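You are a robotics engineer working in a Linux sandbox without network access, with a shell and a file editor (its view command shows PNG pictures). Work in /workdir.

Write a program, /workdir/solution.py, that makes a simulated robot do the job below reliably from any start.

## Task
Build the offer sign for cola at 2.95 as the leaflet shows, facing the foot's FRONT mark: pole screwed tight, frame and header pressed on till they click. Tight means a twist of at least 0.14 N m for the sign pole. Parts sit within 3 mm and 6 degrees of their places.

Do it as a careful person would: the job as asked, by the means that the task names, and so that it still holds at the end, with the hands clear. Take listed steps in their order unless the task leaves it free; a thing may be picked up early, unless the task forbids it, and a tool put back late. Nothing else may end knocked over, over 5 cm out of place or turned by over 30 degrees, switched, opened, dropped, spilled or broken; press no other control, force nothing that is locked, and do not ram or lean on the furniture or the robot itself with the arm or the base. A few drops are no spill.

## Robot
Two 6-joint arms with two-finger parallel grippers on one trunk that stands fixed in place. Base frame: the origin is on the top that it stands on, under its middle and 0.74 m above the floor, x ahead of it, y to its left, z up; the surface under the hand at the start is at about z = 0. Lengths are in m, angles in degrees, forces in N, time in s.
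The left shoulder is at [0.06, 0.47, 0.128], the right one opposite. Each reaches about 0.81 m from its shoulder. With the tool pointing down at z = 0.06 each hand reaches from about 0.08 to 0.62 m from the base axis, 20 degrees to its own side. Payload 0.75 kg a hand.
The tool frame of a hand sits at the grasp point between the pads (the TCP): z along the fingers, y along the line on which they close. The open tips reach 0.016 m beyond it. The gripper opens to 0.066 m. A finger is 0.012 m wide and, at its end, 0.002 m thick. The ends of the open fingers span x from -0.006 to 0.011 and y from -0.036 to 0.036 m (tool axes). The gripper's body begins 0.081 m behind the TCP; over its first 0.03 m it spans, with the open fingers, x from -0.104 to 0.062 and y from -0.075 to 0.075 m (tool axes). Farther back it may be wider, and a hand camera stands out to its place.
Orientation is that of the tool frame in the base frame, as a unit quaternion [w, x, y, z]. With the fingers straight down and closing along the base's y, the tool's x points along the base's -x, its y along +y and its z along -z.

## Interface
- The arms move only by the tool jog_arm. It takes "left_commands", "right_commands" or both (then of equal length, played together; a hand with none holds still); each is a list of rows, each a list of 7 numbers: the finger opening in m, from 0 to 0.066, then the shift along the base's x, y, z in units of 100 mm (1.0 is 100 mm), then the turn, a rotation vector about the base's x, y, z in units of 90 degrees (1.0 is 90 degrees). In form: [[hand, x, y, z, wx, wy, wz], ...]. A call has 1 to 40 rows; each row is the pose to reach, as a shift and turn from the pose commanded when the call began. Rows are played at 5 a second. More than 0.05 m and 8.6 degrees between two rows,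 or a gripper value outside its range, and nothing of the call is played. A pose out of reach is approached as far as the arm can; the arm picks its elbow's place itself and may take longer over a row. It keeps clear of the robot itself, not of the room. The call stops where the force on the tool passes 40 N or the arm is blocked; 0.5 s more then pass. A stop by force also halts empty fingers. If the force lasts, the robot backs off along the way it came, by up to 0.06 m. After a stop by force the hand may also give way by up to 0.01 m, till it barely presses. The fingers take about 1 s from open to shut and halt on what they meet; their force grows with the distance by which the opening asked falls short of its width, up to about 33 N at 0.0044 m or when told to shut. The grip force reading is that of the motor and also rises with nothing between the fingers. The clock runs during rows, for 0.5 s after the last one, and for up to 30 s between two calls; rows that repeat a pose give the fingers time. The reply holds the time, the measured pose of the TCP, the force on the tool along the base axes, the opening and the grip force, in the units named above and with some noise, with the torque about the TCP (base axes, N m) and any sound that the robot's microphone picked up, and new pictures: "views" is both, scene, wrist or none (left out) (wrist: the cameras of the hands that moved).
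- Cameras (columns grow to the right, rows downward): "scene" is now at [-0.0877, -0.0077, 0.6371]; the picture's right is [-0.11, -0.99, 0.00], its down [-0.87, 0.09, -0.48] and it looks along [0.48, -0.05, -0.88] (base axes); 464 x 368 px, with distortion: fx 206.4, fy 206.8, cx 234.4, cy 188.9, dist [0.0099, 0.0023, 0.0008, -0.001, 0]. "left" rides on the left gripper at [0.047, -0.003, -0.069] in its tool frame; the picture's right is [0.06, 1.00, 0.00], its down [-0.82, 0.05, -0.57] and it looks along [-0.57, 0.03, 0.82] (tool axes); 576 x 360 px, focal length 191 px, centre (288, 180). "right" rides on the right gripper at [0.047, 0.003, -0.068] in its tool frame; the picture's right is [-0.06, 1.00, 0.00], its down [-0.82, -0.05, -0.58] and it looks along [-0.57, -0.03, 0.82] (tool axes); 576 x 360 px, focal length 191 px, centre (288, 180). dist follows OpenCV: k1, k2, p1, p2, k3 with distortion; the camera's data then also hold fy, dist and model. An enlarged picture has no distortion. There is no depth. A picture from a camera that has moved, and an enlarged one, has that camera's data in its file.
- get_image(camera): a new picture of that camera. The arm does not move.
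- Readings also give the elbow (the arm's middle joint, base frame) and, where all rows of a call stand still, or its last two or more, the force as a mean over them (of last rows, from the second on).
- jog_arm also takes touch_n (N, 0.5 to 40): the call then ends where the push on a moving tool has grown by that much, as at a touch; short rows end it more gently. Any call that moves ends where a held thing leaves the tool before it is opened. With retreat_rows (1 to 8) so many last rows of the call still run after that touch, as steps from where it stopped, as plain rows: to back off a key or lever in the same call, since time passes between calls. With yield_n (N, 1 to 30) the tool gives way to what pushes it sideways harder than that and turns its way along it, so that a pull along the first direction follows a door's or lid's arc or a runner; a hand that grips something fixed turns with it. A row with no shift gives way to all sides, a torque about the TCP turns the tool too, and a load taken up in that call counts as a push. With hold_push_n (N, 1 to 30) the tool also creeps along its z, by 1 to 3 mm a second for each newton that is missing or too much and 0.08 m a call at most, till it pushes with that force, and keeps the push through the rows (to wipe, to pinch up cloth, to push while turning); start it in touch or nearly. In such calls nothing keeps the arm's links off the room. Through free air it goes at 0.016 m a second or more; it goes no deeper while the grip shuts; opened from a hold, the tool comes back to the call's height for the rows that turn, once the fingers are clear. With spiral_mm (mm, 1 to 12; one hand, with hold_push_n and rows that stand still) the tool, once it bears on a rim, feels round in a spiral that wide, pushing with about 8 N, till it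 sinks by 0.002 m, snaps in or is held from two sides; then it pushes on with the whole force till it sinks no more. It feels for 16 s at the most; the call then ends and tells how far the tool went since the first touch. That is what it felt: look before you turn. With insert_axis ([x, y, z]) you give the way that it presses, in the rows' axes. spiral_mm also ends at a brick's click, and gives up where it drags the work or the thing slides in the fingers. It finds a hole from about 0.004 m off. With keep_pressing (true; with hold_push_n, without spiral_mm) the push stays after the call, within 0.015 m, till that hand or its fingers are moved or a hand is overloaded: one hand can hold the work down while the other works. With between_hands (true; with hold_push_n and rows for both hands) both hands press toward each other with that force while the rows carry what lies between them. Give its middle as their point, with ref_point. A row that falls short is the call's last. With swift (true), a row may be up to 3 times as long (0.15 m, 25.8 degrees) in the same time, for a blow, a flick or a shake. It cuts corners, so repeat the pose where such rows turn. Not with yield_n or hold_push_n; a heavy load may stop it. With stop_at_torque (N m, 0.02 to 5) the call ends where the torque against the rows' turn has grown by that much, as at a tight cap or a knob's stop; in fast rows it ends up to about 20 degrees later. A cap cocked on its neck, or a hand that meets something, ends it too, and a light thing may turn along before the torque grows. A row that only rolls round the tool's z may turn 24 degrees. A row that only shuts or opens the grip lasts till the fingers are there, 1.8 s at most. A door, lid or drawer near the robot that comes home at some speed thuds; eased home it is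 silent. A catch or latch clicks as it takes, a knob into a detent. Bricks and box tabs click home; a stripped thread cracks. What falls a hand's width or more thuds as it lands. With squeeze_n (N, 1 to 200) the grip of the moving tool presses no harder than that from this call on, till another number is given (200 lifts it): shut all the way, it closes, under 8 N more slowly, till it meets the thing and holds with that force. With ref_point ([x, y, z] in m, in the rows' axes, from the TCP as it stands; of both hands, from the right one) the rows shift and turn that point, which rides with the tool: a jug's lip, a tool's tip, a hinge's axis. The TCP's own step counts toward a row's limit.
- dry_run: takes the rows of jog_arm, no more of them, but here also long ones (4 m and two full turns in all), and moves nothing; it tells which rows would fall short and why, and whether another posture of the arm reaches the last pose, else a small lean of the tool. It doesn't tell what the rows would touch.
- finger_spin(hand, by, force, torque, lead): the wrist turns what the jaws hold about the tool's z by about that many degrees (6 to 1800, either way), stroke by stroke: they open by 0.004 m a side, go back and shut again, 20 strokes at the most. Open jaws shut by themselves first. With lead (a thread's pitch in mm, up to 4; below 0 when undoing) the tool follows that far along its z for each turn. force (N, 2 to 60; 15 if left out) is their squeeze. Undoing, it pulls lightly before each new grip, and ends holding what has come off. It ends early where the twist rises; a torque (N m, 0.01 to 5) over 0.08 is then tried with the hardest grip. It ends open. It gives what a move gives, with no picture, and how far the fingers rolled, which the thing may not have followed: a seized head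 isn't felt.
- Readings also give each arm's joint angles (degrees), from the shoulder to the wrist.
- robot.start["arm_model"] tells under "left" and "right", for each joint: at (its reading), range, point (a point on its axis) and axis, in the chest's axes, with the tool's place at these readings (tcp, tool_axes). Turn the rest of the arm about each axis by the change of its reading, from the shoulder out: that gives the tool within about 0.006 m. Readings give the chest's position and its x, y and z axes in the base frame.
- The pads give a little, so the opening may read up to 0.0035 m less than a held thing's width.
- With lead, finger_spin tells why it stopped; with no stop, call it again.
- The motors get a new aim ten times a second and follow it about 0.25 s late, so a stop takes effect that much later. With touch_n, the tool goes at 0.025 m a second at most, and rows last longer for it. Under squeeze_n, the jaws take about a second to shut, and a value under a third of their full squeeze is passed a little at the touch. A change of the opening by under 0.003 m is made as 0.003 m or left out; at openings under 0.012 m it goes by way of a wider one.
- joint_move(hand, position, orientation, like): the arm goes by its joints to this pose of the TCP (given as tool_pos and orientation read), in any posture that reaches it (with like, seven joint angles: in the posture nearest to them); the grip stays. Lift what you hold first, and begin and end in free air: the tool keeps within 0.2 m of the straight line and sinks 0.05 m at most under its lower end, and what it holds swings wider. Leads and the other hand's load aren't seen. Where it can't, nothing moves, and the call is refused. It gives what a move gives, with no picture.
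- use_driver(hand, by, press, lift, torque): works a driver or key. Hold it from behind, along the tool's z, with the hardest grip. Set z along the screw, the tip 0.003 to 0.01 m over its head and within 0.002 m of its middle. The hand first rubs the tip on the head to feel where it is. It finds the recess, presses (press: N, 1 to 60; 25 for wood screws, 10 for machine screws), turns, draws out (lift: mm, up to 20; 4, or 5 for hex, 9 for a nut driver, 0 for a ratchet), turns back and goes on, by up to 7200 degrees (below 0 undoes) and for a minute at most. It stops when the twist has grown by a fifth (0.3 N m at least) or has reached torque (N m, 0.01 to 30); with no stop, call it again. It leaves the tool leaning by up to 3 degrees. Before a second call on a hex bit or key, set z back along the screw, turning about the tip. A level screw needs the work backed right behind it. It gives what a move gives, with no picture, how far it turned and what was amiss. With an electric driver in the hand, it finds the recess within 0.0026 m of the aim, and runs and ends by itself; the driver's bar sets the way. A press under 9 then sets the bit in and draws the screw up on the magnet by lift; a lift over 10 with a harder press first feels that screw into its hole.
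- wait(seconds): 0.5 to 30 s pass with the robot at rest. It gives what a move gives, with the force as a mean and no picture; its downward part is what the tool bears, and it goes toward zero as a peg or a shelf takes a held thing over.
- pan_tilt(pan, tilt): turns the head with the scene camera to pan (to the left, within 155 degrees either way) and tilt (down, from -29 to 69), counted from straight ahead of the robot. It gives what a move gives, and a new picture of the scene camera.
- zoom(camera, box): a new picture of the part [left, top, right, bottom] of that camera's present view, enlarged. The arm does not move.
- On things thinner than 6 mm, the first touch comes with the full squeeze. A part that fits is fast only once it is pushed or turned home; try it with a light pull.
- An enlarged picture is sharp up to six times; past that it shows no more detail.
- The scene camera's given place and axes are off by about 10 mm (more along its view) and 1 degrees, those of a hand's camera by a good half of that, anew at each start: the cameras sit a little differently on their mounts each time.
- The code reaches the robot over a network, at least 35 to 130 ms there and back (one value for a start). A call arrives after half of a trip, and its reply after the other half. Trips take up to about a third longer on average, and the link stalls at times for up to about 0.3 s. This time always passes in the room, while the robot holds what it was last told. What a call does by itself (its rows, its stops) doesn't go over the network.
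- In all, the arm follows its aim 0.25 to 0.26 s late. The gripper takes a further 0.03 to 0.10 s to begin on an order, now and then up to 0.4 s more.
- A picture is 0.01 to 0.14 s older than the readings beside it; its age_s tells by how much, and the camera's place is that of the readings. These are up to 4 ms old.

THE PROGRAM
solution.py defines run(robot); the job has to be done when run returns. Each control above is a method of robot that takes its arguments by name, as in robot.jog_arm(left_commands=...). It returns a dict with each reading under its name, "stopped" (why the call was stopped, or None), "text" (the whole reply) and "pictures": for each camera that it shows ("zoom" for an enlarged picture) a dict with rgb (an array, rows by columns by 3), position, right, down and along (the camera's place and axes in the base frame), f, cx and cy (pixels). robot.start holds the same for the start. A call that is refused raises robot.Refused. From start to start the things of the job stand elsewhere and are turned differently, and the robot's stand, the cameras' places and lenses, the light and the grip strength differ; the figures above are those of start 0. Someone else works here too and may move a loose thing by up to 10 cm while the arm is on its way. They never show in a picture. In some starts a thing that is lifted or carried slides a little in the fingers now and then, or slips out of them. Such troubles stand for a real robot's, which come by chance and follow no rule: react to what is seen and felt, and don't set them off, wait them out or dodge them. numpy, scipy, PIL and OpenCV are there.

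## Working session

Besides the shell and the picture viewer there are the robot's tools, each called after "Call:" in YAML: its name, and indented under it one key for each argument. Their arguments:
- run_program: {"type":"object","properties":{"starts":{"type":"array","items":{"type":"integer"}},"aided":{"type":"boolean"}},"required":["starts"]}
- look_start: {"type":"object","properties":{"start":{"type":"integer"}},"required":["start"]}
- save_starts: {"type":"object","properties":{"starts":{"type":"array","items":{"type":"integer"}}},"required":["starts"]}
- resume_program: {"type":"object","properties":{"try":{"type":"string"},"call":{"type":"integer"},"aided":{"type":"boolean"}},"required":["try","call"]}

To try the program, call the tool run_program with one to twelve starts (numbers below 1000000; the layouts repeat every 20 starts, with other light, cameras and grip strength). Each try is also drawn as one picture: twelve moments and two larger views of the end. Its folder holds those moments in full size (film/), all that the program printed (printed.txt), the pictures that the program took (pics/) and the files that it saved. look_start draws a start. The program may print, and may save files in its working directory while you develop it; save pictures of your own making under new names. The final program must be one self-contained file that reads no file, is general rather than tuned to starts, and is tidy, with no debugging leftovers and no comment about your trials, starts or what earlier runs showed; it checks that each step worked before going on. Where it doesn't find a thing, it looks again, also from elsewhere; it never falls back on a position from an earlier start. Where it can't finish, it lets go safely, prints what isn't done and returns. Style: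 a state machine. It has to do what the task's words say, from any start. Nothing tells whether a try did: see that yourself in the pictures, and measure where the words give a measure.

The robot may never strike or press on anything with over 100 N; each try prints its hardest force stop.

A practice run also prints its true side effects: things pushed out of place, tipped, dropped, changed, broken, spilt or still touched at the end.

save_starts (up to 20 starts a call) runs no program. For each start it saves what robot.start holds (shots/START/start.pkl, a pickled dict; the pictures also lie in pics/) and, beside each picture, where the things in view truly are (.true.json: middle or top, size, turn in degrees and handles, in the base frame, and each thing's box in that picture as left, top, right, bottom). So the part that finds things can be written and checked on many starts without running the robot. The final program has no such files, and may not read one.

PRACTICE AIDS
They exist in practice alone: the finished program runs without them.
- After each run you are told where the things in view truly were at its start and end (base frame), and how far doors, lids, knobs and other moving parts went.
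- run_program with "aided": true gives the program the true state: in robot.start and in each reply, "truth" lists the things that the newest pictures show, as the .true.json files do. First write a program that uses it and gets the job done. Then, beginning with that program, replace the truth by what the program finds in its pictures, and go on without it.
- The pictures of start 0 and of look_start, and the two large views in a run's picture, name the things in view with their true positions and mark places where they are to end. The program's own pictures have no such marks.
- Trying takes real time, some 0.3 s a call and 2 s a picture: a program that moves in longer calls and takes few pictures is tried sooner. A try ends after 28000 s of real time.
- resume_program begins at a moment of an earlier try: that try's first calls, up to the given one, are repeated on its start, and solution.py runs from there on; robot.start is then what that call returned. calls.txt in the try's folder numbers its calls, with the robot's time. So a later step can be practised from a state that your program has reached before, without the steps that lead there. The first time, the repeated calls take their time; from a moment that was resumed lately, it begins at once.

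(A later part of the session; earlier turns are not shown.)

Call:
run_program:
  starts: [210,211,212,213,214,215,216,217,218,219]
  aided: false

```text
start 210: the program ran to its end; ended at 1251 s after 676 calls; force stops 0; side effects: none; picture: runs/053_start210/film.png
truly, at the start (base frame, m): sign foot middle [0.17, -0.027, 0.016], turned 57.0 degrees; cola tile middle [0.158, -0.244, 0.043], turned -99.0 degrees; number two tile middle [0.089, -0.326, 0.043], turned -99.0 degrees; number nine tile middle [0.038, -0.295, 0.043], turned -99.0 degrees; number five tile middle [0.106, -0.223, 0.043], turned -99.0 degrees; sign pole middle [-0.017, 0.156, 0.013], turned -170.0 degrees; price frame middle [0.032, 0.2, 0.008], turned -104.0 degrees; sign header middle [0.21, 0.282, 0.019], turned -85.0 degrees; tea tile middle [0.145, -0.323, 0.043], turned -99.0 degrees; number seven tile middle [0.097, -0.274, 0.043], turned -99.0 degrees; tile holder middle [0.097, -0.274, 0.011], turned -99.0 degrees
truly, at the end (base frame, m): sign foot middle [0.169, -0.029, 0.016], turned 56.0 degrees; cola tile middle [0.136, -0.079, 0.131], turned 56.0 degrees; number two tile middle [0.167, -0.034, 0.131], turned 56.0 degrees; number nine tile middle [0.191, 0.003, 0.131], turned 56.0 degrees; number five tile middle [0.212, 0.035, 0.131], turned 56.0 degrees; sign pole middle [0.169, -0.029, 0.055], turned 108.0 degrees; price frame middle [0.169, -0.029, 0.123], turned 56.0 degrees; sign header middle [0.169, -0.029, 0.176], turned 56.0 degrees; tea tile middle [0.143, -0.329, 0.043], turned -99.0 degrees; number seven tile middle [0.095, -0.281, 0.043], turned -99.0 degrees; tile holder middle [0.095, -0.281, 0.011], turned -99.0 degrees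; number three tile middle [0.046, -0.242, 0.043], turned -99.0 degrees
Setback in mount: the two cannot be put in as it is held.
Setback in hand_over: the two is not where it was.
The sign is built.

start 211: the program ran to its end; ended at 1201 s after 654 calls; force stops 0; side effects: none; picture: runs/053_start211/film.png
truly, at the start (base frame, m): sign foot middle [0.322, -0.021, 0.016], turned -115.0 degrees; cola tile middle [0.388, -0.25, 0.043], turned -98.0 degrees; number two tile middle [0.32, -0.333, 0.043], turned -98.0 degrees; number nine tile middle [0.269, -0.304, 0.043], turned -98.0 degrees; number five tile middle [0.335, -0.23, 0.043], turned -98.0 degrees; sign pole middle [0.286, 0.137, 0.013], turned 125.0 degrees; price frame middle [0.269, 0.279, 0.008], turned 98.0 degrees; sign header middle [0.424, 0.214, 0.019], turned -83.0 degrees; number seven tile middle [0.328, -0.282, 0.043], turned -98.0 degrees; number three tile middle [0.277, -0.244, 0.043], turned -98.0 degrees; tea tile middle [0.376, -0.329, 0.043], turned -98.0 degrees; tile holder middle [0.328, -0.282, 0.011], turned -98.0 degrees; leaflet middle [0.604, -0.091, 0.133], turned -90.0 degrees
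truly, at the end (base frame, m): sign foot middle [0.322, -0.022, 0.016], turned -115.0 degrees; cola tile middle [0.347, 0.032, 0.131], turned -115.0 degrees; number two tile middle [0.324, -0.018, 0.131], turned -115.0 degrees; number nine tile middle [0.306, -0.057, 0.131], turned -115.0 degrees; number five tile middle [0.289, -0.092, 0.131], turned -115.0 degrees; sign pole middle [0.322, -0.022, 0.055], turned 63.0 degrees; price frame middle [0.322, -0.022, 0.123], turned -115.0 degrees; sign header middle [0.322, -0.022, 0.176], turned -115.0 degrees; tea tile middle [0.367, -0.333, 0.043], turned -98.0 degrees; number seven tile middle [0.319, -0.286, 0.043], turned -98.0 degrees; tile holder middle [0.319, -0.286, 0.011], turned -98.0 degrees; number three tile middle [0.268, -0.248, 0.043], turned -98.0 degrees
The sign is built.

start 212: the program ran to its end; ended at 937 s after 538 calls; force stops 0; side effects: none; picture: runs/053_start212/film.png
truly, at the start (base frame, m): sign foot middle [0.181, -0.011, 0.016], turned -36.0 degrees; cola tile middle [0.183, -0.216, 0.043], turned -101.0 degrees; number two tile middle [0.112, -0.296, 0.043], turned -101.0 degrees; number nine tile middle [0.062, -0.265, 0.043], turned -101.0 degrees; number five tile middle [0.131, -0.194, 0.043], turned -101.0 degrees; sign pole middle [0.035, 0.12, 0.013], turned 129.0 degrees; price frame middle [0.241, 0.212, 0.008], turned 102.0 degrees; sign header middle [0.339, 0.235, 0.019], turned -92.0 degrees; leaflet middle [0.496, -0.012, 0.133], turned -97.0 degrees; tea tile middle [0.168, -0.294, 0.043], turned -101.0 degrees; number seven tile middle [0.121, -0.245, 0.043], turned -101.0 degrees; tile holder middle [0.121, -0.245, 0.011],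 turned -101.0 degrees; number three tile middle [0.073, -0.206, 0.043], turned -101.0 degrees
truly, at the end (base frame, m): sign foot middle [0.181, -0.011, 0.016], turned -36.0 degrees; cola tile middle [0.133, 0.024, 0.131], turned -36.0 degrees; number two tile middle [0.177, -0.008, 0.131], turned -35.0 degrees; number nine tile middle [0.213, -0.034, 0.131], turned -36.0 degrees; number five tile middle [0.244, -0.056, 0.131], turned -36.0 degrees; sign pole middle [0.181, -0.011, 0.055], turned 50.0 degrees; price frame middle [0.181, -0.011, 0.123], turned -36.0 degrees; sign header middle [0.181, -0.011, 0.176], turned -36.0 degrees; tea tile middle [0.166, -0.3, 0.043], turned -100.0 degrees; number seven tile middle [0.119, -0.251, 0.043], turned -100.0 degrees; tile holder middle [0.119, -0.251, 0.011], turned -100.0 degrees; number three tile middle [0.071, -0.211, 0.043], turned -100.0 degrees
The sign is built.

start 213: the program ran to its end; ended at 980 s after 548 calls; force stops 0; side effects: none; picture: runs/053_start213/film.png
truly, at the start (base frame, m): sign foot middle [0.263, 0.002, 0.016], turned -63.0 degrees; cola tile middle [0.353, -0.239, 0.043], turned -122.0 degrees; number two tile middle [0.258, -0.288, 0.043], turned -122.0 degrees; number nine tile middle [0.223, -0.24, 0.043], turned -122.0 degrees; number five tile middle [0.313, -0.2, 0.043], turned -122.0 degrees; sign pole middle [0.139, 0.091, 0.037], turned -94.0 degrees; price frame middle [0.207, 0.282, 0.042], turned -67.0 degrees; sign header middle [0.34, 0.227, 0.019], turned -114.0 degrees; number seven tile middle [0.285, -0.244, 0.043], turned -122.0 degrees; tea tile middle [0.311, -0.307, 0.043], turned -122.0 degrees; number three tile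 middle [0.255, -0.19, 0.043], turned -122.0 degrees; tile holder middle [0.285, -0.244, 0.011], turned -122.0 degrees; leaflet middle [0.574, -0.053, 0.133], turned -101.0 degrees
truly, at the end (base frame, m): sign foot middle [0.258, 0.012, 0.016], turned -66.0 degrees; cola tile middle [0.233, 0.067, 0.131], turned -66.0 degrees; number two tile middle [0.255, 0.017, 0.131], turned -66.0 degrees; number nine tile middle [0.273, -0.024, 0.131], turned -66.0 degrees; number five tile middle [0.289, -0.058, 0.131], turned -66.0 degrees; sign pole middle [0.258, 0.012, 0.055], turned 123.0 degrees; price frame middle [0.258, 0.012, 0.123], turned -66.0 degrees; sign header middle [0.258, 0.012, 0.176], turned -66.0 degrees; tea tile middle [0.304, -0.312, 0.043], turned -121.0 degrees; number seven tile middle [0.278, -0.249, 0.043], turned -122.0 degrees; tile holder middle [0.278, -0.249, 0.011], turned -122.0 degrees; number three tile middle [0.247, -0.194, 0.043], turned -122.0 degrees
The sign is built.

start 214: the program ran to its end; ended at 271 s after 137 calls; force stops 0; side effects: none; picture: runs/053_start214/film.png
truly, at the start (base frame, m): sign foot middle [0.215, 0.029, 0.016], turned -169.0 degrees; cola tile middle [0.282, -0.186, 0.043], turned -102.0 degrees; number two tile middle [0.209, -0.265, 0.043], turned -102.0 degrees; number nine tile middle [0.16, -0.231, 0.043], turned -102.0 degrees; number five tile middle [0.231, -0.163, 0.043], turned -102.0 degrees; sign pole middle [0.239, 0.198, 0.013], turned -96.0 degrees; price frame middle [0.241, 0.368, 0.008], turned -113.0 degrees; sign header middle [0.358, 0.271, 0.019], turned -84.0 degrees; tea tile middle [0.265, -0.264, 0.043], turned -102.0 degrees;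 number seven tile middle [0.22, -0.214, 0.043], turned -102.0 degrees; tile holder middle [0.22, -0.214, 0.011], turned -102.0 degrees; number three tile middle [0.173, -0.173, 0.043], turned -102.0 degrees; leaflet middle [0.498, 0.02, 0.133], turned -89.0 degrees
truly, at the end (base frame, m): sign foot middle [0.215, 0.029, 0.016], turned -169.0 degrees; cola tile middle [0.282, -0.186, 0.043], turned -102.0 degrees; number two tile middle [0.209, -0.265, 0.043], turned -102.0 degrees; number nine tile middle [0.16, -0.231, 0.043], turned -102.0 degrees; number five tile middle [0.231, -0.163, 0.043], turned -102.0 degrees; sign pole middle [0.218, 0.211, 0.013], turned 171.0 degrees; price frame middle [0.241, 0.368, 0.008], turned -113.0 degrees; sign header middle [0.358, 0.271, 0.019], turned -84.0 degrees; tea tile middle [0.265, -0.264, 0.043], turned -102.0 degrees; number seven tile middle [0.22, -0.214, 0.043], turned -102.0 degrees; tile holder middle [0.22, -0.214, 0.011], turned -102.0 degrees; number three tile middle [0.173, -0.173, 0.043], turned -102.0 degrees
Setback in pick: the left arm was stopped.
Setback in pick: the left arm was stopped.
Setback in pick: the left arm was stopped.
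Setback in pick: the left arm was stopped.
Setback in pick: the left arm was stopped.
Not done: pole, frame, cola, two, nine, five, header.

start 215: the program ran to its end; ended at 1190 s after 635 calls; force stops 0; side effects: none; picture: runs/053_start215/film.png
truly, at the start (base frame, m): sign foot middle [0.213, 0.03, 0.016], turned 69.0 degrees; cola tile middle [0.308, -0.133, 0.043], turned -59.0 degrees; number two tile middle [0.307, -0.24, 0.043], turned -59.0 degrees; number nine tile middle [0.249, -0.249, 0.043], turned -59.0 degrees; number five tile middle [0.254, -0.15, 0.043], turned -59.0 degrees; sign pole middle [0.152, 0.188, 0.013], turned 1.0 degrees; price frame middle [0.253, 0.337, 0.042], turned -102.0 degrees; sign header middle [0.363, 0.298, 0.008], turned 70.0 degrees; tea tile middle [0.349, -0.201, 0.043], turned -59.0 degrees; number seven tile middle [0.281, -0.195, 0.043], turned -59.0 degrees; number three tile middle [0.218, -0.197, 0.043], turned -59.0 degrees; tile holder middle [0.281, -0.195, 0.011], turned -59.0 degrees; leaflet middle [0.55, -0.048, 0.133], turned -81.0 degrees
truly, at the end (base frame, m): sign foot middle [0.207, 0.039, 0.016], turned 67.0 degrees; cola tile middle [0.184, -0.017, 0.131], turned 67.0 degrees; number two tile middle [0.205, 0.034, 0.131], turned 67.0 degrees; number nine tile middle [0.222, 0.075, 0.131], turned 67.0 degrees; number five tile middle [0.238, 0.11, 0.131], turned 67.0 degrees; sign pole middle [0.207, 0.039, 0.055], turned -157.0 degrees; price frame middle [0.207, 0.039, 0.123], turned 67.0 degrees; sign header middle [0.207, 0.039, 0.176], turned 67.0 degrees; tea tile middle [0.345, -0.208, 0.043], turned -58.0 degrees; number seven tile middle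 [0.278, -0.203, 0.043], turned -59.0 degrees; number three tile middle [0.215, -0.206, 0.043], turned -59.0 degrees; tile holder middle [0.278, -0.203, 0.011], turned -59.0 degrees
Setback in mount: the left arm was stopped.
Setback in pick: the left arm was stopped.
The sign is built.

start 216: the program ran to its end; ended at 1416 s after 778 calls; force stops 0; side effects: none; picture: runs/053_start216/film.png
truly, at the start (base frame, m): sign foot middle [0.192, 0.052, 0.016], turned 172.0 degrees; cola tile middle [0.253, -0.165, 0.043], turned -105.0 degrees; number two tile middle [0.176, -0.239, 0.043], turned -105.0 degrees; number nine tile middle [0.129, -0.203, 0.043], turned -105.0 degrees; number five tile middle [0.203, -0.138, 0.043], turned -105.0 degrees; sign pole middle [0.146, 0.218, 0.037], turned -110.0 degrees; price frame middle [0.281, 0.244, 0.008], turned -103.0 degrees; sign header middle [0.399, 0.277, 0.008], turned 82.0 degrees; tea tile middle [0.232, -0.242, 0.043], turned -105.0 degrees; number seven tile middle [0.19, -0.189, 0.043], turned -105.0 degrees; tile holder middle [0.19, -0.189, 0.011], turned -105.0 degrees; leaflet middle [0.582, 0.145, 0.133], turned -93.0 degrees; number three tile middle [0.145, -0.145, 0.043], turned -105.0 degrees
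truly, at the end (base frame, m): sign foot middle [0.191, 0.055, 0.016], turned 171.0 degrees; cola tile middle [0.25, 0.046, 0.131], turned 171.0 degrees; number two tile middle [0.196, 0.054, 0.131], turned 171.0 degrees; number nine tile middle [0.153, 0.061, 0.131], turned 172.0 degrees; number five tile middle [0.115, 0.067, 0.131], turned 171.0 degrees; price frame middle [0.191, 0.055, 0.123], turned 171.0 degrees; sign header middle [0.191, 0.055, 0.176], turned 171.0 degrees; tea tile middle [0.23, -0.244, 0.043], turned -106.0 degrees; number seven tile middle [0.189, -0.191, 0.043], turned -106.0 degrees; tile holder middle [0.189, -0.191, 0.011], turned -106.0 degrees; leaflet middle [0.582, 0.145, 0.133], turned -93.0 degrees; number three tile middle [0.144, -0.147, 0.043], turned -106.0 degrees
Setback in mount: the cola cannot be put in as it is held.
The sign is built.

start 217: the program ran to its end; ended at 1005 s after 548 calls; force stops 0; side effects: none; picture: runs/053_start217/film.png
truly, at the start (base frame, m): sign foot middle [0.264, -0.149, 0.016], turned -12.0 degrees; cola tile middle [0.362, -0.343, 0.043], turned -113.0 degrees; number two tile middle [0.276, -0.407, 0.043], turned -113.0 degrees; number nine tile middle [0.234, -0.365, 0.043], turned -113.0 degrees; number five tile middle [0.316, -0.311, 0.043], turned -113.0 degrees; sign pole middle [0.189, 0.077, 0.013], turned -111.0 degrees; price frame middle [0.288, 0.179, 0.042], turned -104.0 degrees; sign header middle [0.399, 0.081, 0.019], turned -80.0 degrees; tea tile middle [0.331, -0.417, 0.043], turned -113.0 degrees; leaflet middle [0.551, 0.031, 0.133], turned -88.0 degrees; number seven tile middle [0.296, -0.359, 0.043], turned -113.0 degrees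; number three tile middle [0.257, -0.31, 0.043], turned -113.0 degrees; tile holder middle [0.296, -0.359, 0.011], turned -113.0 degrees
truly, at the end (base frame, m): sign foot middle [0.264, -0.149, 0.016], turned -12.0 degrees; cola tile middle [0.205, -0.137, 0.131], turned -12.0 degrees; number two tile middle [0.258, -0.148, 0.131], turned -12.0 degrees; number nine tile middle [0.301, -0.157, 0.131], turned -12.0 degrees; number five tile middle [0.339, -0.165, 0.131], turned -12.0 degrees; sign pole middle [0.264, -0.149, 0.055], turned 178.0 degrees; price frame middle [0.264, -0.149, 0.123], turned -12.0 degrees; sign header middle [0.264, -0.149, 0.176], turned -11.0 degrees; tea tile middle [0.326, -0.419, 0.043], turned -112.0 degrees; number seven tile middle [0.29, -0.361, 0.043], turned -113.0 degrees; tile holder middle [0.29, -0.361, 0.011], turned -113.0 degrees; number three tile middle [0.251, -0.313, 0.043], turned -113.0 degrees
The sign is built.

start 218: the program ran to its end; ended at 973 s after 547 calls; force stops 0; side effects: none; picture: runs/053_start218/film.png
truly, at the start (base frame, m): sign foot middle [0.159, 0.061, 0.016], turned -104.0 degrees; cola tile middle [0.281, -0.11, 0.043], turned -96.0 degrees; number two tile middle [0.216, -0.196, 0.043], turned -96.0 degrees; number nine tile middle [0.164, -0.168, 0.043], turned -96.0 degrees; number five tile middle [0.227, -0.092, 0.043], turned -96.0 degrees; sign pole middle [0.079, 0.208, 0.013], turned 4.0 degrees; price frame middle [0.214, 0.342, 0.042], turned -86.0 degrees; sign header middle [0.293, 0.189, 0.019], turned -86.0 degrees; leaflet middle [0.532, -0.06, 0.133], turned -91.0 degrees; number seven tile middle [0.222, -0.144, 0.043],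 turned -96.0 degrees; tea tile middle [0.272, -0.19, 0.043], turned -96.0 degrees; number three tile middle [0.17, -0.109, 0.043], turned -96.0 degrees; tile holder middle [0.222, -0.144, 0.011], turned -96.0 degrees
truly, at the end (base frame, m): sign foot middle [0.156, 0.068, 0.016], turned -107.0 degrees; cola tile middle [0.173, 0.125, 0.131], turned -107.0 degrees; number two tile middle [0.157, 0.072, 0.131], turned -107.0 degrees; number nine tile middle [0.144, 0.03, 0.131], turned -107.0 degrees; number five tile middle [0.133, -0.007, 0.131], turned -107.0 degrees; sign pole middle [0.156, 0.068, 0.055], turned 140.0 degrees; price frame middle [0.156, 0.068, 0.123], turned -107.0 degrees; sign header middle [0.156, 0.068, 0.176], turned -107.0 degrees; tea tile middle [0.268, -0.195, 0.043], turned -95.0 degrees; number seven tile middle [0.217, -0.15, 0.043], turned -95.0 degrees; tile holder middle [0.217, -0.15, 0.011], turned -95.0 degrees
Setback in pick: the left arm was stopped.
The sign is built.

start 219: the program ran to its end; ended at 1262 s after 667 calls; force stops 0; side effects: none; picture: runs/053_start219/film.png
truly, at the start (base frame, m): sign foot middle [0.314, -0.011, 0.016], turned 15.0 degrees; cola tile middle [0.413, -0.216, 0.043], turned -87.0 degrees; number two tile middle [0.362, -0.31, 0.043], turned -87.0 degrees; number nine tile middle [0.306, -0.29, 0.043], turned -87.0 degrees; number five tile middle [0.357, -0.206, 0.043], turned -87.0 degrees; sign pole middle [0.11, 0.105, 0.013], turned -52.0 degrees; price frame middle [0.156, 0.231, 0.008], turned -87.0 degrees; sign header middle [0.374, 0.184, 0.008], turned 87.0 degrees; number three tile middle [0.303, -0.231, 0.043], turned -87.0 degrees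; number seven tile middle [0.36, -0.258, 0.043], turned -87.0 degrees; leaflet middle [0.59, 0.077, 0.133], turned -94.0 degrees; tile holder middle [0.36, -0.258, 0.011], turned -87.0 degrees; tea tile middle [0.416, -0.295, 0.043], turned -87.0 degrees
truly, at the end (base frame, m): sign foot middle [0.314, -0.014, 0.016], turned 14.0 degrees; cola tile middle [0.255, -0.028, 0.131], turned 13.0 degrees; number two tile middle [0.308, -0.016, 0.131], turned 13.0 degrees; number nine tile middle [0.351, -0.006, 0.131], turned 13.0 degrees; number five tile middle [0.389, 0.003, 0.131], turned 13.0 degrees; sign pole middle [0.314, -0.014, 0.055], turned 89.0 degrees; price frame middle [0.314, -0.014, 0.123], turned 13.0 degrees; sign header middle [0.314, -0.014, 0.176], turned 13.0 degrees; tea tile middle [0.41, -0.302, 0.043], turned -88.0 degrees; number seven tile middle [0.354, -0.264, 0.043], turned -88.0 degrees; number three tile middle [0.298, -0.236, 0.043], turned -88.0 degrees; tile holder middle [0.354, -0.264, 0.011], turned -88.0 degrees
The sign is built.
```

```bash
cd /workdir && cat src/g_cell.py && ls runs/053_start214 runs/053_start214/pics | head -40 && cut -c1-260 runs/053_start214/calls.txt | sed -n 30,140p
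```

```text
# ---------------------------------------------------------------- moving and looking

RUN_UP = np.array([1, -1.5, -1.5, 1.5, 1.5, 3]) * DEG
FRICTION = np.array([0.25, 0.65, 0.65, 0.15, 0.3, 0.4]) * DEG
ROW_UNITS = np.repeat([0.1, np.pi / 2], 3)
STIFFNESS = np.array([250, 280, 185, 45, 45, 10])
PARKED = {"left": at(340, 470, 260, DOWN), "right": at(340, -470, 260, DOWN)}
NEAR = spread(40, 40, 40, 20, 20, 20)
SLIP = spread(7, 0.1, 7, 0.3, 10, 0.3)
LEAN = spread(1, 1, 1, 4, 2, 1)
PAD = at(2, 0, 8)
LEAST_QUALITY = {"foot": 0.65, "holder": 0.45, "pole": 0.35}


def edge_on(T, eye):
    return abs(unit(T[:3, 3] - eye) @ T[:3, 1]) < 0.25


def blur(name, shape, T, eye):
    """The errors that a fit is prone to: along the line of sight, and in the plane of a flat part seen edge on."""
    errors = [np.r_[0.005 * (apply(T, shape.corners.mean(0)) - eye), 0, 0, 0]]
    if name in (*TILES, "frame", "header") and edge_on(T, eye):
        shift, angle = (12 * MM, 20 * DEG) if name in TILES else (2 * MM, 1.5 * DEG)
        errors += [np.r_[shift * T[:3, 0], 0, 0, 0], np.r_[shift * T[:3, 2], 0, 0, 0], np.r_[0, 0, 0, angle * T[:3, 1]]]
    return np.transpose(errors) @ errors


class Trouble(Exception):
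    """A step did not work."""


class Stopped(Trouble):
    """A move ended before its goal."""


class Missing(Trouble):
    """A thing has to be looked for again."""

    def __init__(self, name, why="is not where it was"):
        super().__init__(f"the {name} {why}")
        self.name = name


class Cell:
    """The robot's controls in terms of true poses."""

    def __init__(self, robot):
        self.robot, self.world, self.readings = robot, World(), dict(robot.start)
        self.lens = dict(robot.start["pictures"])
        self.command = {hand: self.reading(hand) for hand in HANDS}
        self.lead = {hand: np.array([0.3, -0.9, 0.5, 0, -1, 0.6]) * DEG for hand in HANDS}
        self.drag = {hand: np.zeros(6) for hand in HANDS}
        self.opening, self.grasp, self.clicked = {hand: 0.066 for hand in HANDS}, {}, False
        self.nominal = {hand: inv(self.reading(hand)) @ read_camera(self.lens[hand]) for hand in HANDS}
        self.nominal["scene"] = read_camera(self.lens["scene"])
        self.take(robot.start)

    def reading(self, hand):
        w, x, y, z = self.readings[hand + "_orientation"]
        return pose(self.readings[hand + "_tool_pos"], Rotation.from_quat([x, y, z, w]).as_matrix())

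    def width(self, hand):
        return self.readings[hand + "_width"]

    def take(self, reply):
        self.readings.update(reply)
        self.clicked |= "snap" in reply.get("text", "")
        for hand in HANDS:
            if hand + "_tool_pos" in reply:
                self.world.joints[hand] = joints_for(hand, self.reading(hand))
        return reply

    def call(self, control, **arguments):
        return self.take(getattr(self.robot, control)(**arguments))

    def posture(self, hand):
        return self.world.joints[hand] + self.world.x[self.world.zero[hand]]

    def aims(self, hand, joints):
        """The commands that take the joints truly through these angles, against their sag and friction."""
        commands = []
        for before, q in zip([self.posture(hand), *joints], joints):
            self.drag[hand] = np.clip(self.drag[hand] + q - before, -FRICTION, FRICTION)
            commands.append(tool_at(hand, q - self.world.x[self.world.zero[hand]] + self.lead[hand] + self.drag[hand]))
        return commands

    def play(self, hand, poses, **options):
        """Commands these poses, one a row."""
        for first in range(0, len(poses), 40):
            part = poses[first:first + 40]
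            rows = [[self.opening[hand], *map(float, offset(T, self.command[hand]) / ROW_UNITS)] for T in part]
            before = self.world.joints[hand]
            reply = self.call("jog_arm", **{hand + "_commands": rows}, **options)
            self.world.loosen(hand, np.abs(self.world.joints[hand] - before).max() + 2 * DEG)
            self.command[hand] = self.reading(hand) if reply["stopped"] else part[-1]
            if "out of reach" in reply["text"] and not reply["stopped"]:
                self.command_anew(hand)
                raise Trouble(f"the {hand} arm fell short")
            if reply["stopped"]:
                break
        return reply

    def command_anew(self, hand):
        """Sets the commanded pose, where that is in doubt, to a known one close by."""
        here = self.reading(hand)
        x, y, z, w = map(float, Rotation.from_matrix(here[:3, :3]).as_quat())
        for inward in (0, 0.01, 0.02):
            T = pose(0.01 * Z + inward * unit(SHOULDER[hand] - here[:3, 3])) @ here
            with contextlib.suppress(self.robot.Refused):
                self.call("joint_move", hand=hand, position=T[:3, 3].tolist(), orientation=[w, x, y, z],
                          like=self.readings[hand + "_joint angles"])
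                self.command[hand] = T
                return
        self.command[hand] = here

    def follow(self, hand, poses, shift, angle=4 * DEG, **options):
        """Passes through poses at a pace of so many metres and radians a row, starting and ending softly."""
        poses = [self.command[hand], *poses]
        steps = np.array([offset(B, A) for A, B in zip(poses, poses[1:])])
        cost = np.maximum(np.linalg.norm(steps[:, :3], axis=1) / shift, np.linalg.norm(steps[:, 3:], axis=1) / angle)
        cost = np.r_[0, np.cumsum(cost + 1e-9)]
        pace = np.ones(int(cost[-1]) + 2)
        pace[[0, -1]] = 0.5
        rows = []
        for c in np.cumsum(pace) / pace.sum() * cost[-1]:
            i = min(np.searchsorted(cost, c) - 1, len(steps) - 1)
            rows.append(moved(poses[i], steps[i] * (c - cost[i]) / (cost[i + 1] - cost[i])))
        return self.play(hand, rows, **options)

    def go(self, hand, joints, shift, angle=4 * DEG):
        if self.follow(hand, self.aims(hand, joints), shift, angle)["stopped"]:
            raise Stopped(f"the {hand} arm was stopped")

    def line(self, hand, T, pace=0.012):
        self.go(hand, [joints_for(hand, T)], pace)

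    def travel(self, hand, T):
        """Takes the tool to a pose by a free path."""
        space = self.space(hand)
        routes = (space.path(self.posture(hand), joints_for(hand, T), margin) for margin in (0.025, 0.025, 0.015))
        route = next((route for route in routes if route is not None), None)
        if route is None:
            raise Trouble(f"the {hand} arm has no free way")
        pace = 0.7 if self.world.carried(hand) else 1
        self.go(hand, np.vstack([space.sweep(a, b) for a, b in zip(route, route[1:])]), 0.04 * pace, 7.5 * DEG * pace)
        self.correct(hand, T, 0.8)

    def correct(self, hand, T, gain):
        """Learns the joints' sag from how the tool, in free air, has missed the pose that it went to."""
        miss = joints_for(hand, T) - self.posture(hand)
        self.lead[hand] = np.clip(self.lead[hand] + gain * miss, -5 * DEG, 5 * DEG)

    def park(self, hand):
        if not self.is_at(hand, PARKED[hand], NEAR):
            self.travel(hand, PARKED[hand])

    def withdraw(self, hand):
        """Leaves whatever the hand is near, lifting a load and drawing empty fingers back, and parks it."""
        T = self.world.place(hand)
        away = at(z=50) @ T if self.world.carried(hand) else T @ at(z=-50)
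        if not self.is_at(hand, PARKED[hand], NEAR) and ease(joints_for(hand, away)) > 0:
            self.line(hand, away)
        self.park(hand)

    def is_at(self, hand, T, tolerance, point=np.eye(4)):
        """Whether a point of the tool is within the tolerance, in its own axes, of where this pose puts it."""
        return (np.abs(offset(inv(T @ point) @ self.world.place(hand) @ point, np.eye(4))) <= tolerance).all()

    def arrive(self, hand, T, way, tolerance, point=np.eye(4)):
        """Comes to a pose through a free one.

        Each try runs up from the same side, so that the joints' friction repeats and can be allowed for.
        """
        goal, free = joints_for(hand, T), joints_for(hand, way)
        if ease(goal) < -3:
            raise Trouble(f"the {hand} arm does not reach")
        for attempt in range(7):
            self.go(hand, [free, free + RUN_UP, free, goal], 0.012, 2 * DEG)
            if self.is_at(hand, T, tolerance, point):
                return
            if attempt > 1 and not self.is_at(hand, T, 10 * tolerance, point):
                raise Trouble(f"the {hand} arm is held back")
            self.correct(hand, T, 0.4 if attempt > 1 or self.is_at(hand, T, 3 * tolerance, point) else 0.9)

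    def push(self, hand, T, force):
        """Commands a pose and so much beyond it as the soft joints need to push there with this force."""
        q = joints_for(hand, T)
        slope = (tool_at(hand, q + 1e-6 * np.eye(6))[:, :3, 3] - T[:3, 3]) / 1e-6
        return self.follow(hand, self.aims(hand, [q + slope @ force / STIFFNESS]), 0.003)

    def roll(self, hand, angle, step, **options):
        """Rolls the tool about its z, so many degrees a row. Tells whether it was stopped."""
        start, count = self.command[hand], int(abs(angle) / step) + 1
        poses = [start @ at(R=rz(angle * (i + 1) / count)) for i in range(count)]
        rows = int(160 / step)
        return any(self.play(hand, poses[i:i + rows], **options)["stopped"] for i in range(0, count, rows))

    def grip(self, hand, opening, **options):
        self.opening[hand] = min(float(opening), 0.066)
        self.play(hand, [self.command[hand]] * 2, **options)
        return self.width(hand)

    def holds(self, hand):
        width = self.grasp[hand].width
        return max(width - 0.005, 0.001) < self.width(hand) < width + 0.003

    def arm(self, hand):
        return arm_boxes(hand, self.posture(hand), self.width(hand))

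    def solids(self, without=()):
        """The fixtures and the things that stand about."""
        world = self.world
        return FIXTURES + [(world.place(name), thing.shape.hull) for name, thing in world.things.items()
                           if len(thing.shape.hull) and not {*without, *HANDS} & {*world.lineage(name)}]

    def space(self, hand):
        """The room that an arm has with what it carries."""
        world, other = self.world, OTHER[hand]
        load = [apply(world.relative(name), skin(SHAPES[name].hull, 0.012)) for name in world.carried(hand)]
        held = [(world.place(name), SHAPES[name].hull) for name in world.carried(other)]
        return Space(hand, np.vstack([hand_points(self.width(hand)), *load]), self.solids() + self.arm(other) + held)

    def turn_head(self, pan):
        self.lens["scene"] = self.call("pan_tilt", pan=pan, tilt=60)["pictures"]["scene"]
        self.nominal["scene"] = read_camera(self.lens["scene"])

    def picture(self, camera, points, margin):
        """An enlarged picture that holds these points; None where they are out of view."""
        lens = self.lens[camera]
        height, width = lens["rgb"].shape[:2]
        Q = apply(inv(self.world.camera(camera, self.nominal[camera])), points)
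        Q = Q[Q[:, 2] > 0.02]
        if not len(Q):
            return None
        uv, border = Q[:, :2] / Q[:, 2:] * lens["f"] + [lens["cx"], lens["cy"]], margin * lens["f"] / Q[:, 2:]
        size = np.array([width, height])
        lo, hi = np.maximum((uv - border).min(0), 0), np.minimum((uv + border).max(0), size)
        if (hi <= lo).any():
            return None
        half = size / 2 * np.clip(((hi - lo) / size).max(), 1 / 6, 0.99)
        middle = np.clip((lo + hi) / 2, half, size - half)
        box = [*map(float, middle - half), *map(float, middle + half)]
        return self.call("zoom", camera=camera, box=box)["pictures"]["zoom"]

    def view(self, camera, picture, name, alone=False):
        """A picture for finding a thing in, knowing what blocks the sight (alone: but for what rides on it)."""
        world = self.world
        blockers = [(thing.shape, world.place(other)) for other, thing in world.things.items()
                    if len(thing.shape.hull) and other != name and not (alone and name in world.lineage(other))]
        blockers += [(Shape(np.c_[boxes.reshape(-1, 6) / MM, np.zeros(len(boxes))]), T)
                     for hand in HANDS if hand != camera for T, boxes in self.arm(hand)]
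        view = View(picture, world.camera(camera, self.nominal[camera]), blockers)
        if camera in HANDS and name in SHAPES:
            for side, shadow in itertools.product((-1, 1), FINGER_SHADOWS):
                if name in world.riders(camera):
                    finger = Convex((shadow + [0, self.grasp[camera].width / 2 + MM, 0]) * [1, side, 1])
                    blockers.append((finger, world.place(camera)))
                else:
                    view.cover(apply(world.place(camera), (shadow + [0, self.width(camera) / 2, 0]) * [1, side, 1]))
        return view

    def uncertainty(self, camera, name):
        """The standard deviation of the place in which a camera sees a thing."""
        return np.sqrt(np.diag(self.world.expect(name, camera, self.nominal[camera])[1])[:3].max())

    def bar(self, camera, name):
        """The quality that a fit needs: less for the foot in a free view, more for the faint pole in a wide search."""
        if name == "foot" and camera in HANDS and not self.world.carried(camera):
            return 0.55
        if name == "pole" and self.uncertainty(camera, name) > 0.01:
            return 0.5
        return LEAST_QUALITY.get(name, 0.5)

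    def sight(self, camera, names, detail=None):
        """Looks at things in a picture of them all, and in one of some points of detail. Gives those that it finds."""
        world = self.world
        self.call("wait", seconds=0.5)
        margin = 3 * max(self.uncertainty(camera, name) for name in names) + 4 * MM
        corners = np.vstack([apply(world.place(name), world.things[name].shape.corners) for name in names])
        pictures = [self.picture(camera, points, margin) for points in (corners, detail) if points is not None]
        found = []
        for name in names:
            views = [self.view(camera, picture, name) for picture in pictures if picture is not None]
            if views and self.absorb(camera, name, views, self.bar(camera, name)):
                found.append(name)
        return found

    def shifts(self, name, eye):
        """Where a part may have got to unnoticed: pose on its parent, spread, and the quality that proves it."""
        thing = self.world.things[name]
        if thing.parent == "holder":
            return [(thing.reference, LEAN, 0.6)]
        if name not in SHAPES or thing.parent not in HANDS or (name in TILES and edge_on(self.world.place(name), eye)):
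            return []
        twists = () if edge_on(self.world.place(name), eye) else (-20, 20, -40, 40, -60, 60)
        swung = [PAD @ at(R=ry(twist)) @ inv(PAD) @ thing.reference for twist in twists]
        return [(thing.reference, SLIP, 0.45)] + [(T, SLIP, 0.7) for T in swung]

    def absorb(self, camera, name, views, least):
        """Fits a thing to views of it and, if it is there, learns from them."""
        world, thing, eye = self.world, self.world.things[name], views[0].T[:3, 3]

        def attempt(reference, slack):
            thing.reference = reference
            J, covariance = world.expect(name, camera, self.nominal[camera])
            covariance += J[:, thing.index] * slack ** 2 @ J[:, thing.index].T
            return locate(views, thing.shape, world.place(name), covariance), J, covariance, reference, slack

        best = attempt(thing.reference, 0)
        for reference, slack, proof in self.shifts(name, eye):
            if best[0].quality < 0.8:
                other = attempt(reference, slack)
                best = other if other[0].quality > max(best[0].quality + 0.1, least, proof) else best
        fit, J, covariance, thing.reference, slack = best
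        if fit.quality >= least:
            world.doubt(name, slack)
            world.learn(name, J, covariance, fit, blur(name, thing.shape, fit.T, eye))
        return fit.quality >= least

    def reads(self, camera, name):
        """Sets right, by its print, which way round a tile is. Tells whether the print showed."""
        thing, T = self.world.things[name], self.world.place(name)
        picture = self.picture(camera, apply(T, thing.shape.corners), 0.01)
        if picture is None:
            return False
        view, flips = self.view(camera, picture, name), thing.shape.flips()
        shifts = [at(x, 0, z) for x, z in itertools.product((0, -1, 1, -2, 2), repeat=2)]
        credits = [view.credit(thing.shape, T @ flip @ shifts).max() for flip in flips]
        thing.reference = thing.reference @ flips[np.argmax(credits)]
        return max(credits) > 0.1

    def find_fingers(self, hand):
        """Learns where the hand's camera sits from its view of the fingertips. Tells whether they showed."""
        name = hand + " fingers"
        self.world.put(name, fingers(self.width(hand)), hand, np.eye(4), spread(0.3, 0.2, 0.3, 0.3, 0.3, 0.2))
        return bool(self.sight(hand, [name]))
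runs/053_start214:
calls.txt
film
film.png
pics
printed.txt
solution.py

runs/053_start214/pics:
000_left.json
000_left.png
000_right.json
000_right.png
000_scene.json
000_scene.png
002_zoom.json
002_zoom.png
004_zoom.json
004_zoom.png
008_zoom.json
008_zoom.png
009_zoom.json
009_zoom.png
010_zoom.json
010_zoom.png
011_zoom.json
011_zoom.png
013_zoom.json
013_zoom.png
014_zoom.json
014_zoom.png
015_zoom.json
015_zoom.png
016_zoom.json
016_zoom.png
018_zoom.json
018_zoom.png
019_zoom.json
019_zoom.png
020_zoom.json
30 59.5 s jog_arm
31 60.6 s wait
32 60.8 s zoom
33 64.3 s jog_arm
34 65.5 s wait
35 65.6 s zoom
36 67.6 s jog_arm
37 69.1 s jog_arm
38 70.5 s jog_arm
39 71.9 s jog_arm
40 73.8 s jog_arm
41 77.6 s jog_arm
42 77.7 s zoom
43 78.2 s zoom
44 86.4 s zoom
45 86.5 s zoom
46 86.7 s zoom
47 86.8 s zoom
48 90.2 s jog_arm
49 93.9 s jog_arm
50 94.0 s zoom
51 102.6 s jog_arm
52 103.7 s wait
53 103.9 s zoom
54 106.9 s jog_arm
55 109.9 s jog_arm
56 111.0 s wait
57 111.2 s zoom
58 113.1 s jog_arm
59 114.6 s jog_arm
60 115.8 s jog_arm
61 116.7 s joint_move
62 117.9 s jog_arm
63 119.8 s jog_arm
64 123.5 s jog_arm
65 124.4 s joint_move
66 124.5 s zoom
67 124.9 s zoom
68 133.7 s zoom
69 133.8 s zoom
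70 134.0 s zoom
71 134.2 s zoom
72 137.3 s jog_arm
73 141.0 s jog_arm
74 141.2 s zoom
75 149.9 s jog_arm
76 151.1 s wait
77 151.2 s zoom
78 154.1 s jog_arm
79 157.1 s jog_arm
80 160.2 s jog_arm
81 163.2 s jog_arm
82 166.3 s jog_arm
83 167.4 s wait
84 167.6 s zoom
85 169.5 s jog_arm
86 170.9 s jog_arm
87 172.1 s jog_arm
88 172.9 s joint_move
89 174.4 s jog_arm
90 176.5 s jog_arm
91 180.4 s jog_arm
92 181.3 s joint_move
93 181.5 s zoom
94 182.0 s zoom
95 190.3 s zoom
96 190.4 s zoom
97 190.6 s zoom
98 190.7 s zoom
99 193.8 s jog_arm
100 197.6 s jog_arm
101 197.7 s zoom
102 206.3 s jog_arm
103 207.4 s wait
104 207.6 s zoom
105 210.5 s jog_arm
106 213.5 s jog_arm
107 214.7 s wait
108 214.8 s zoom
109 216.8 s jog_arm
110 218.2 s jog_arm
111 219.6 s jog_arm
112 220.4 s joint_move
113 221.7 s jog_arm
114 223.7 s jog_arm
115 227.8 s jog_arm
116 228.6 s joint_move
117 228.8 s zoom
118 229.2 s zoom
119 237.6 s zoom
120 237.9 s zoom
121 238.0 s zoom
122 238.1 s zoom
123 241.4 s jog_arm
124 245.1 s jog_arm
125 245.2 s zoom
126 253.3 s jog_arm
127 254.4 s wait
128 254.5 s zoom
129 257.5 s jog_arm
130 258.6 s wait
131 258.7 s zoom
132 260.7 s jog_arm
133 262.1 s jog_arm
134 263.4 s jog_arm
135 264.9 s jog_arm
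136 266.9 s jog_arm
137 270.9 s jog_arm
```

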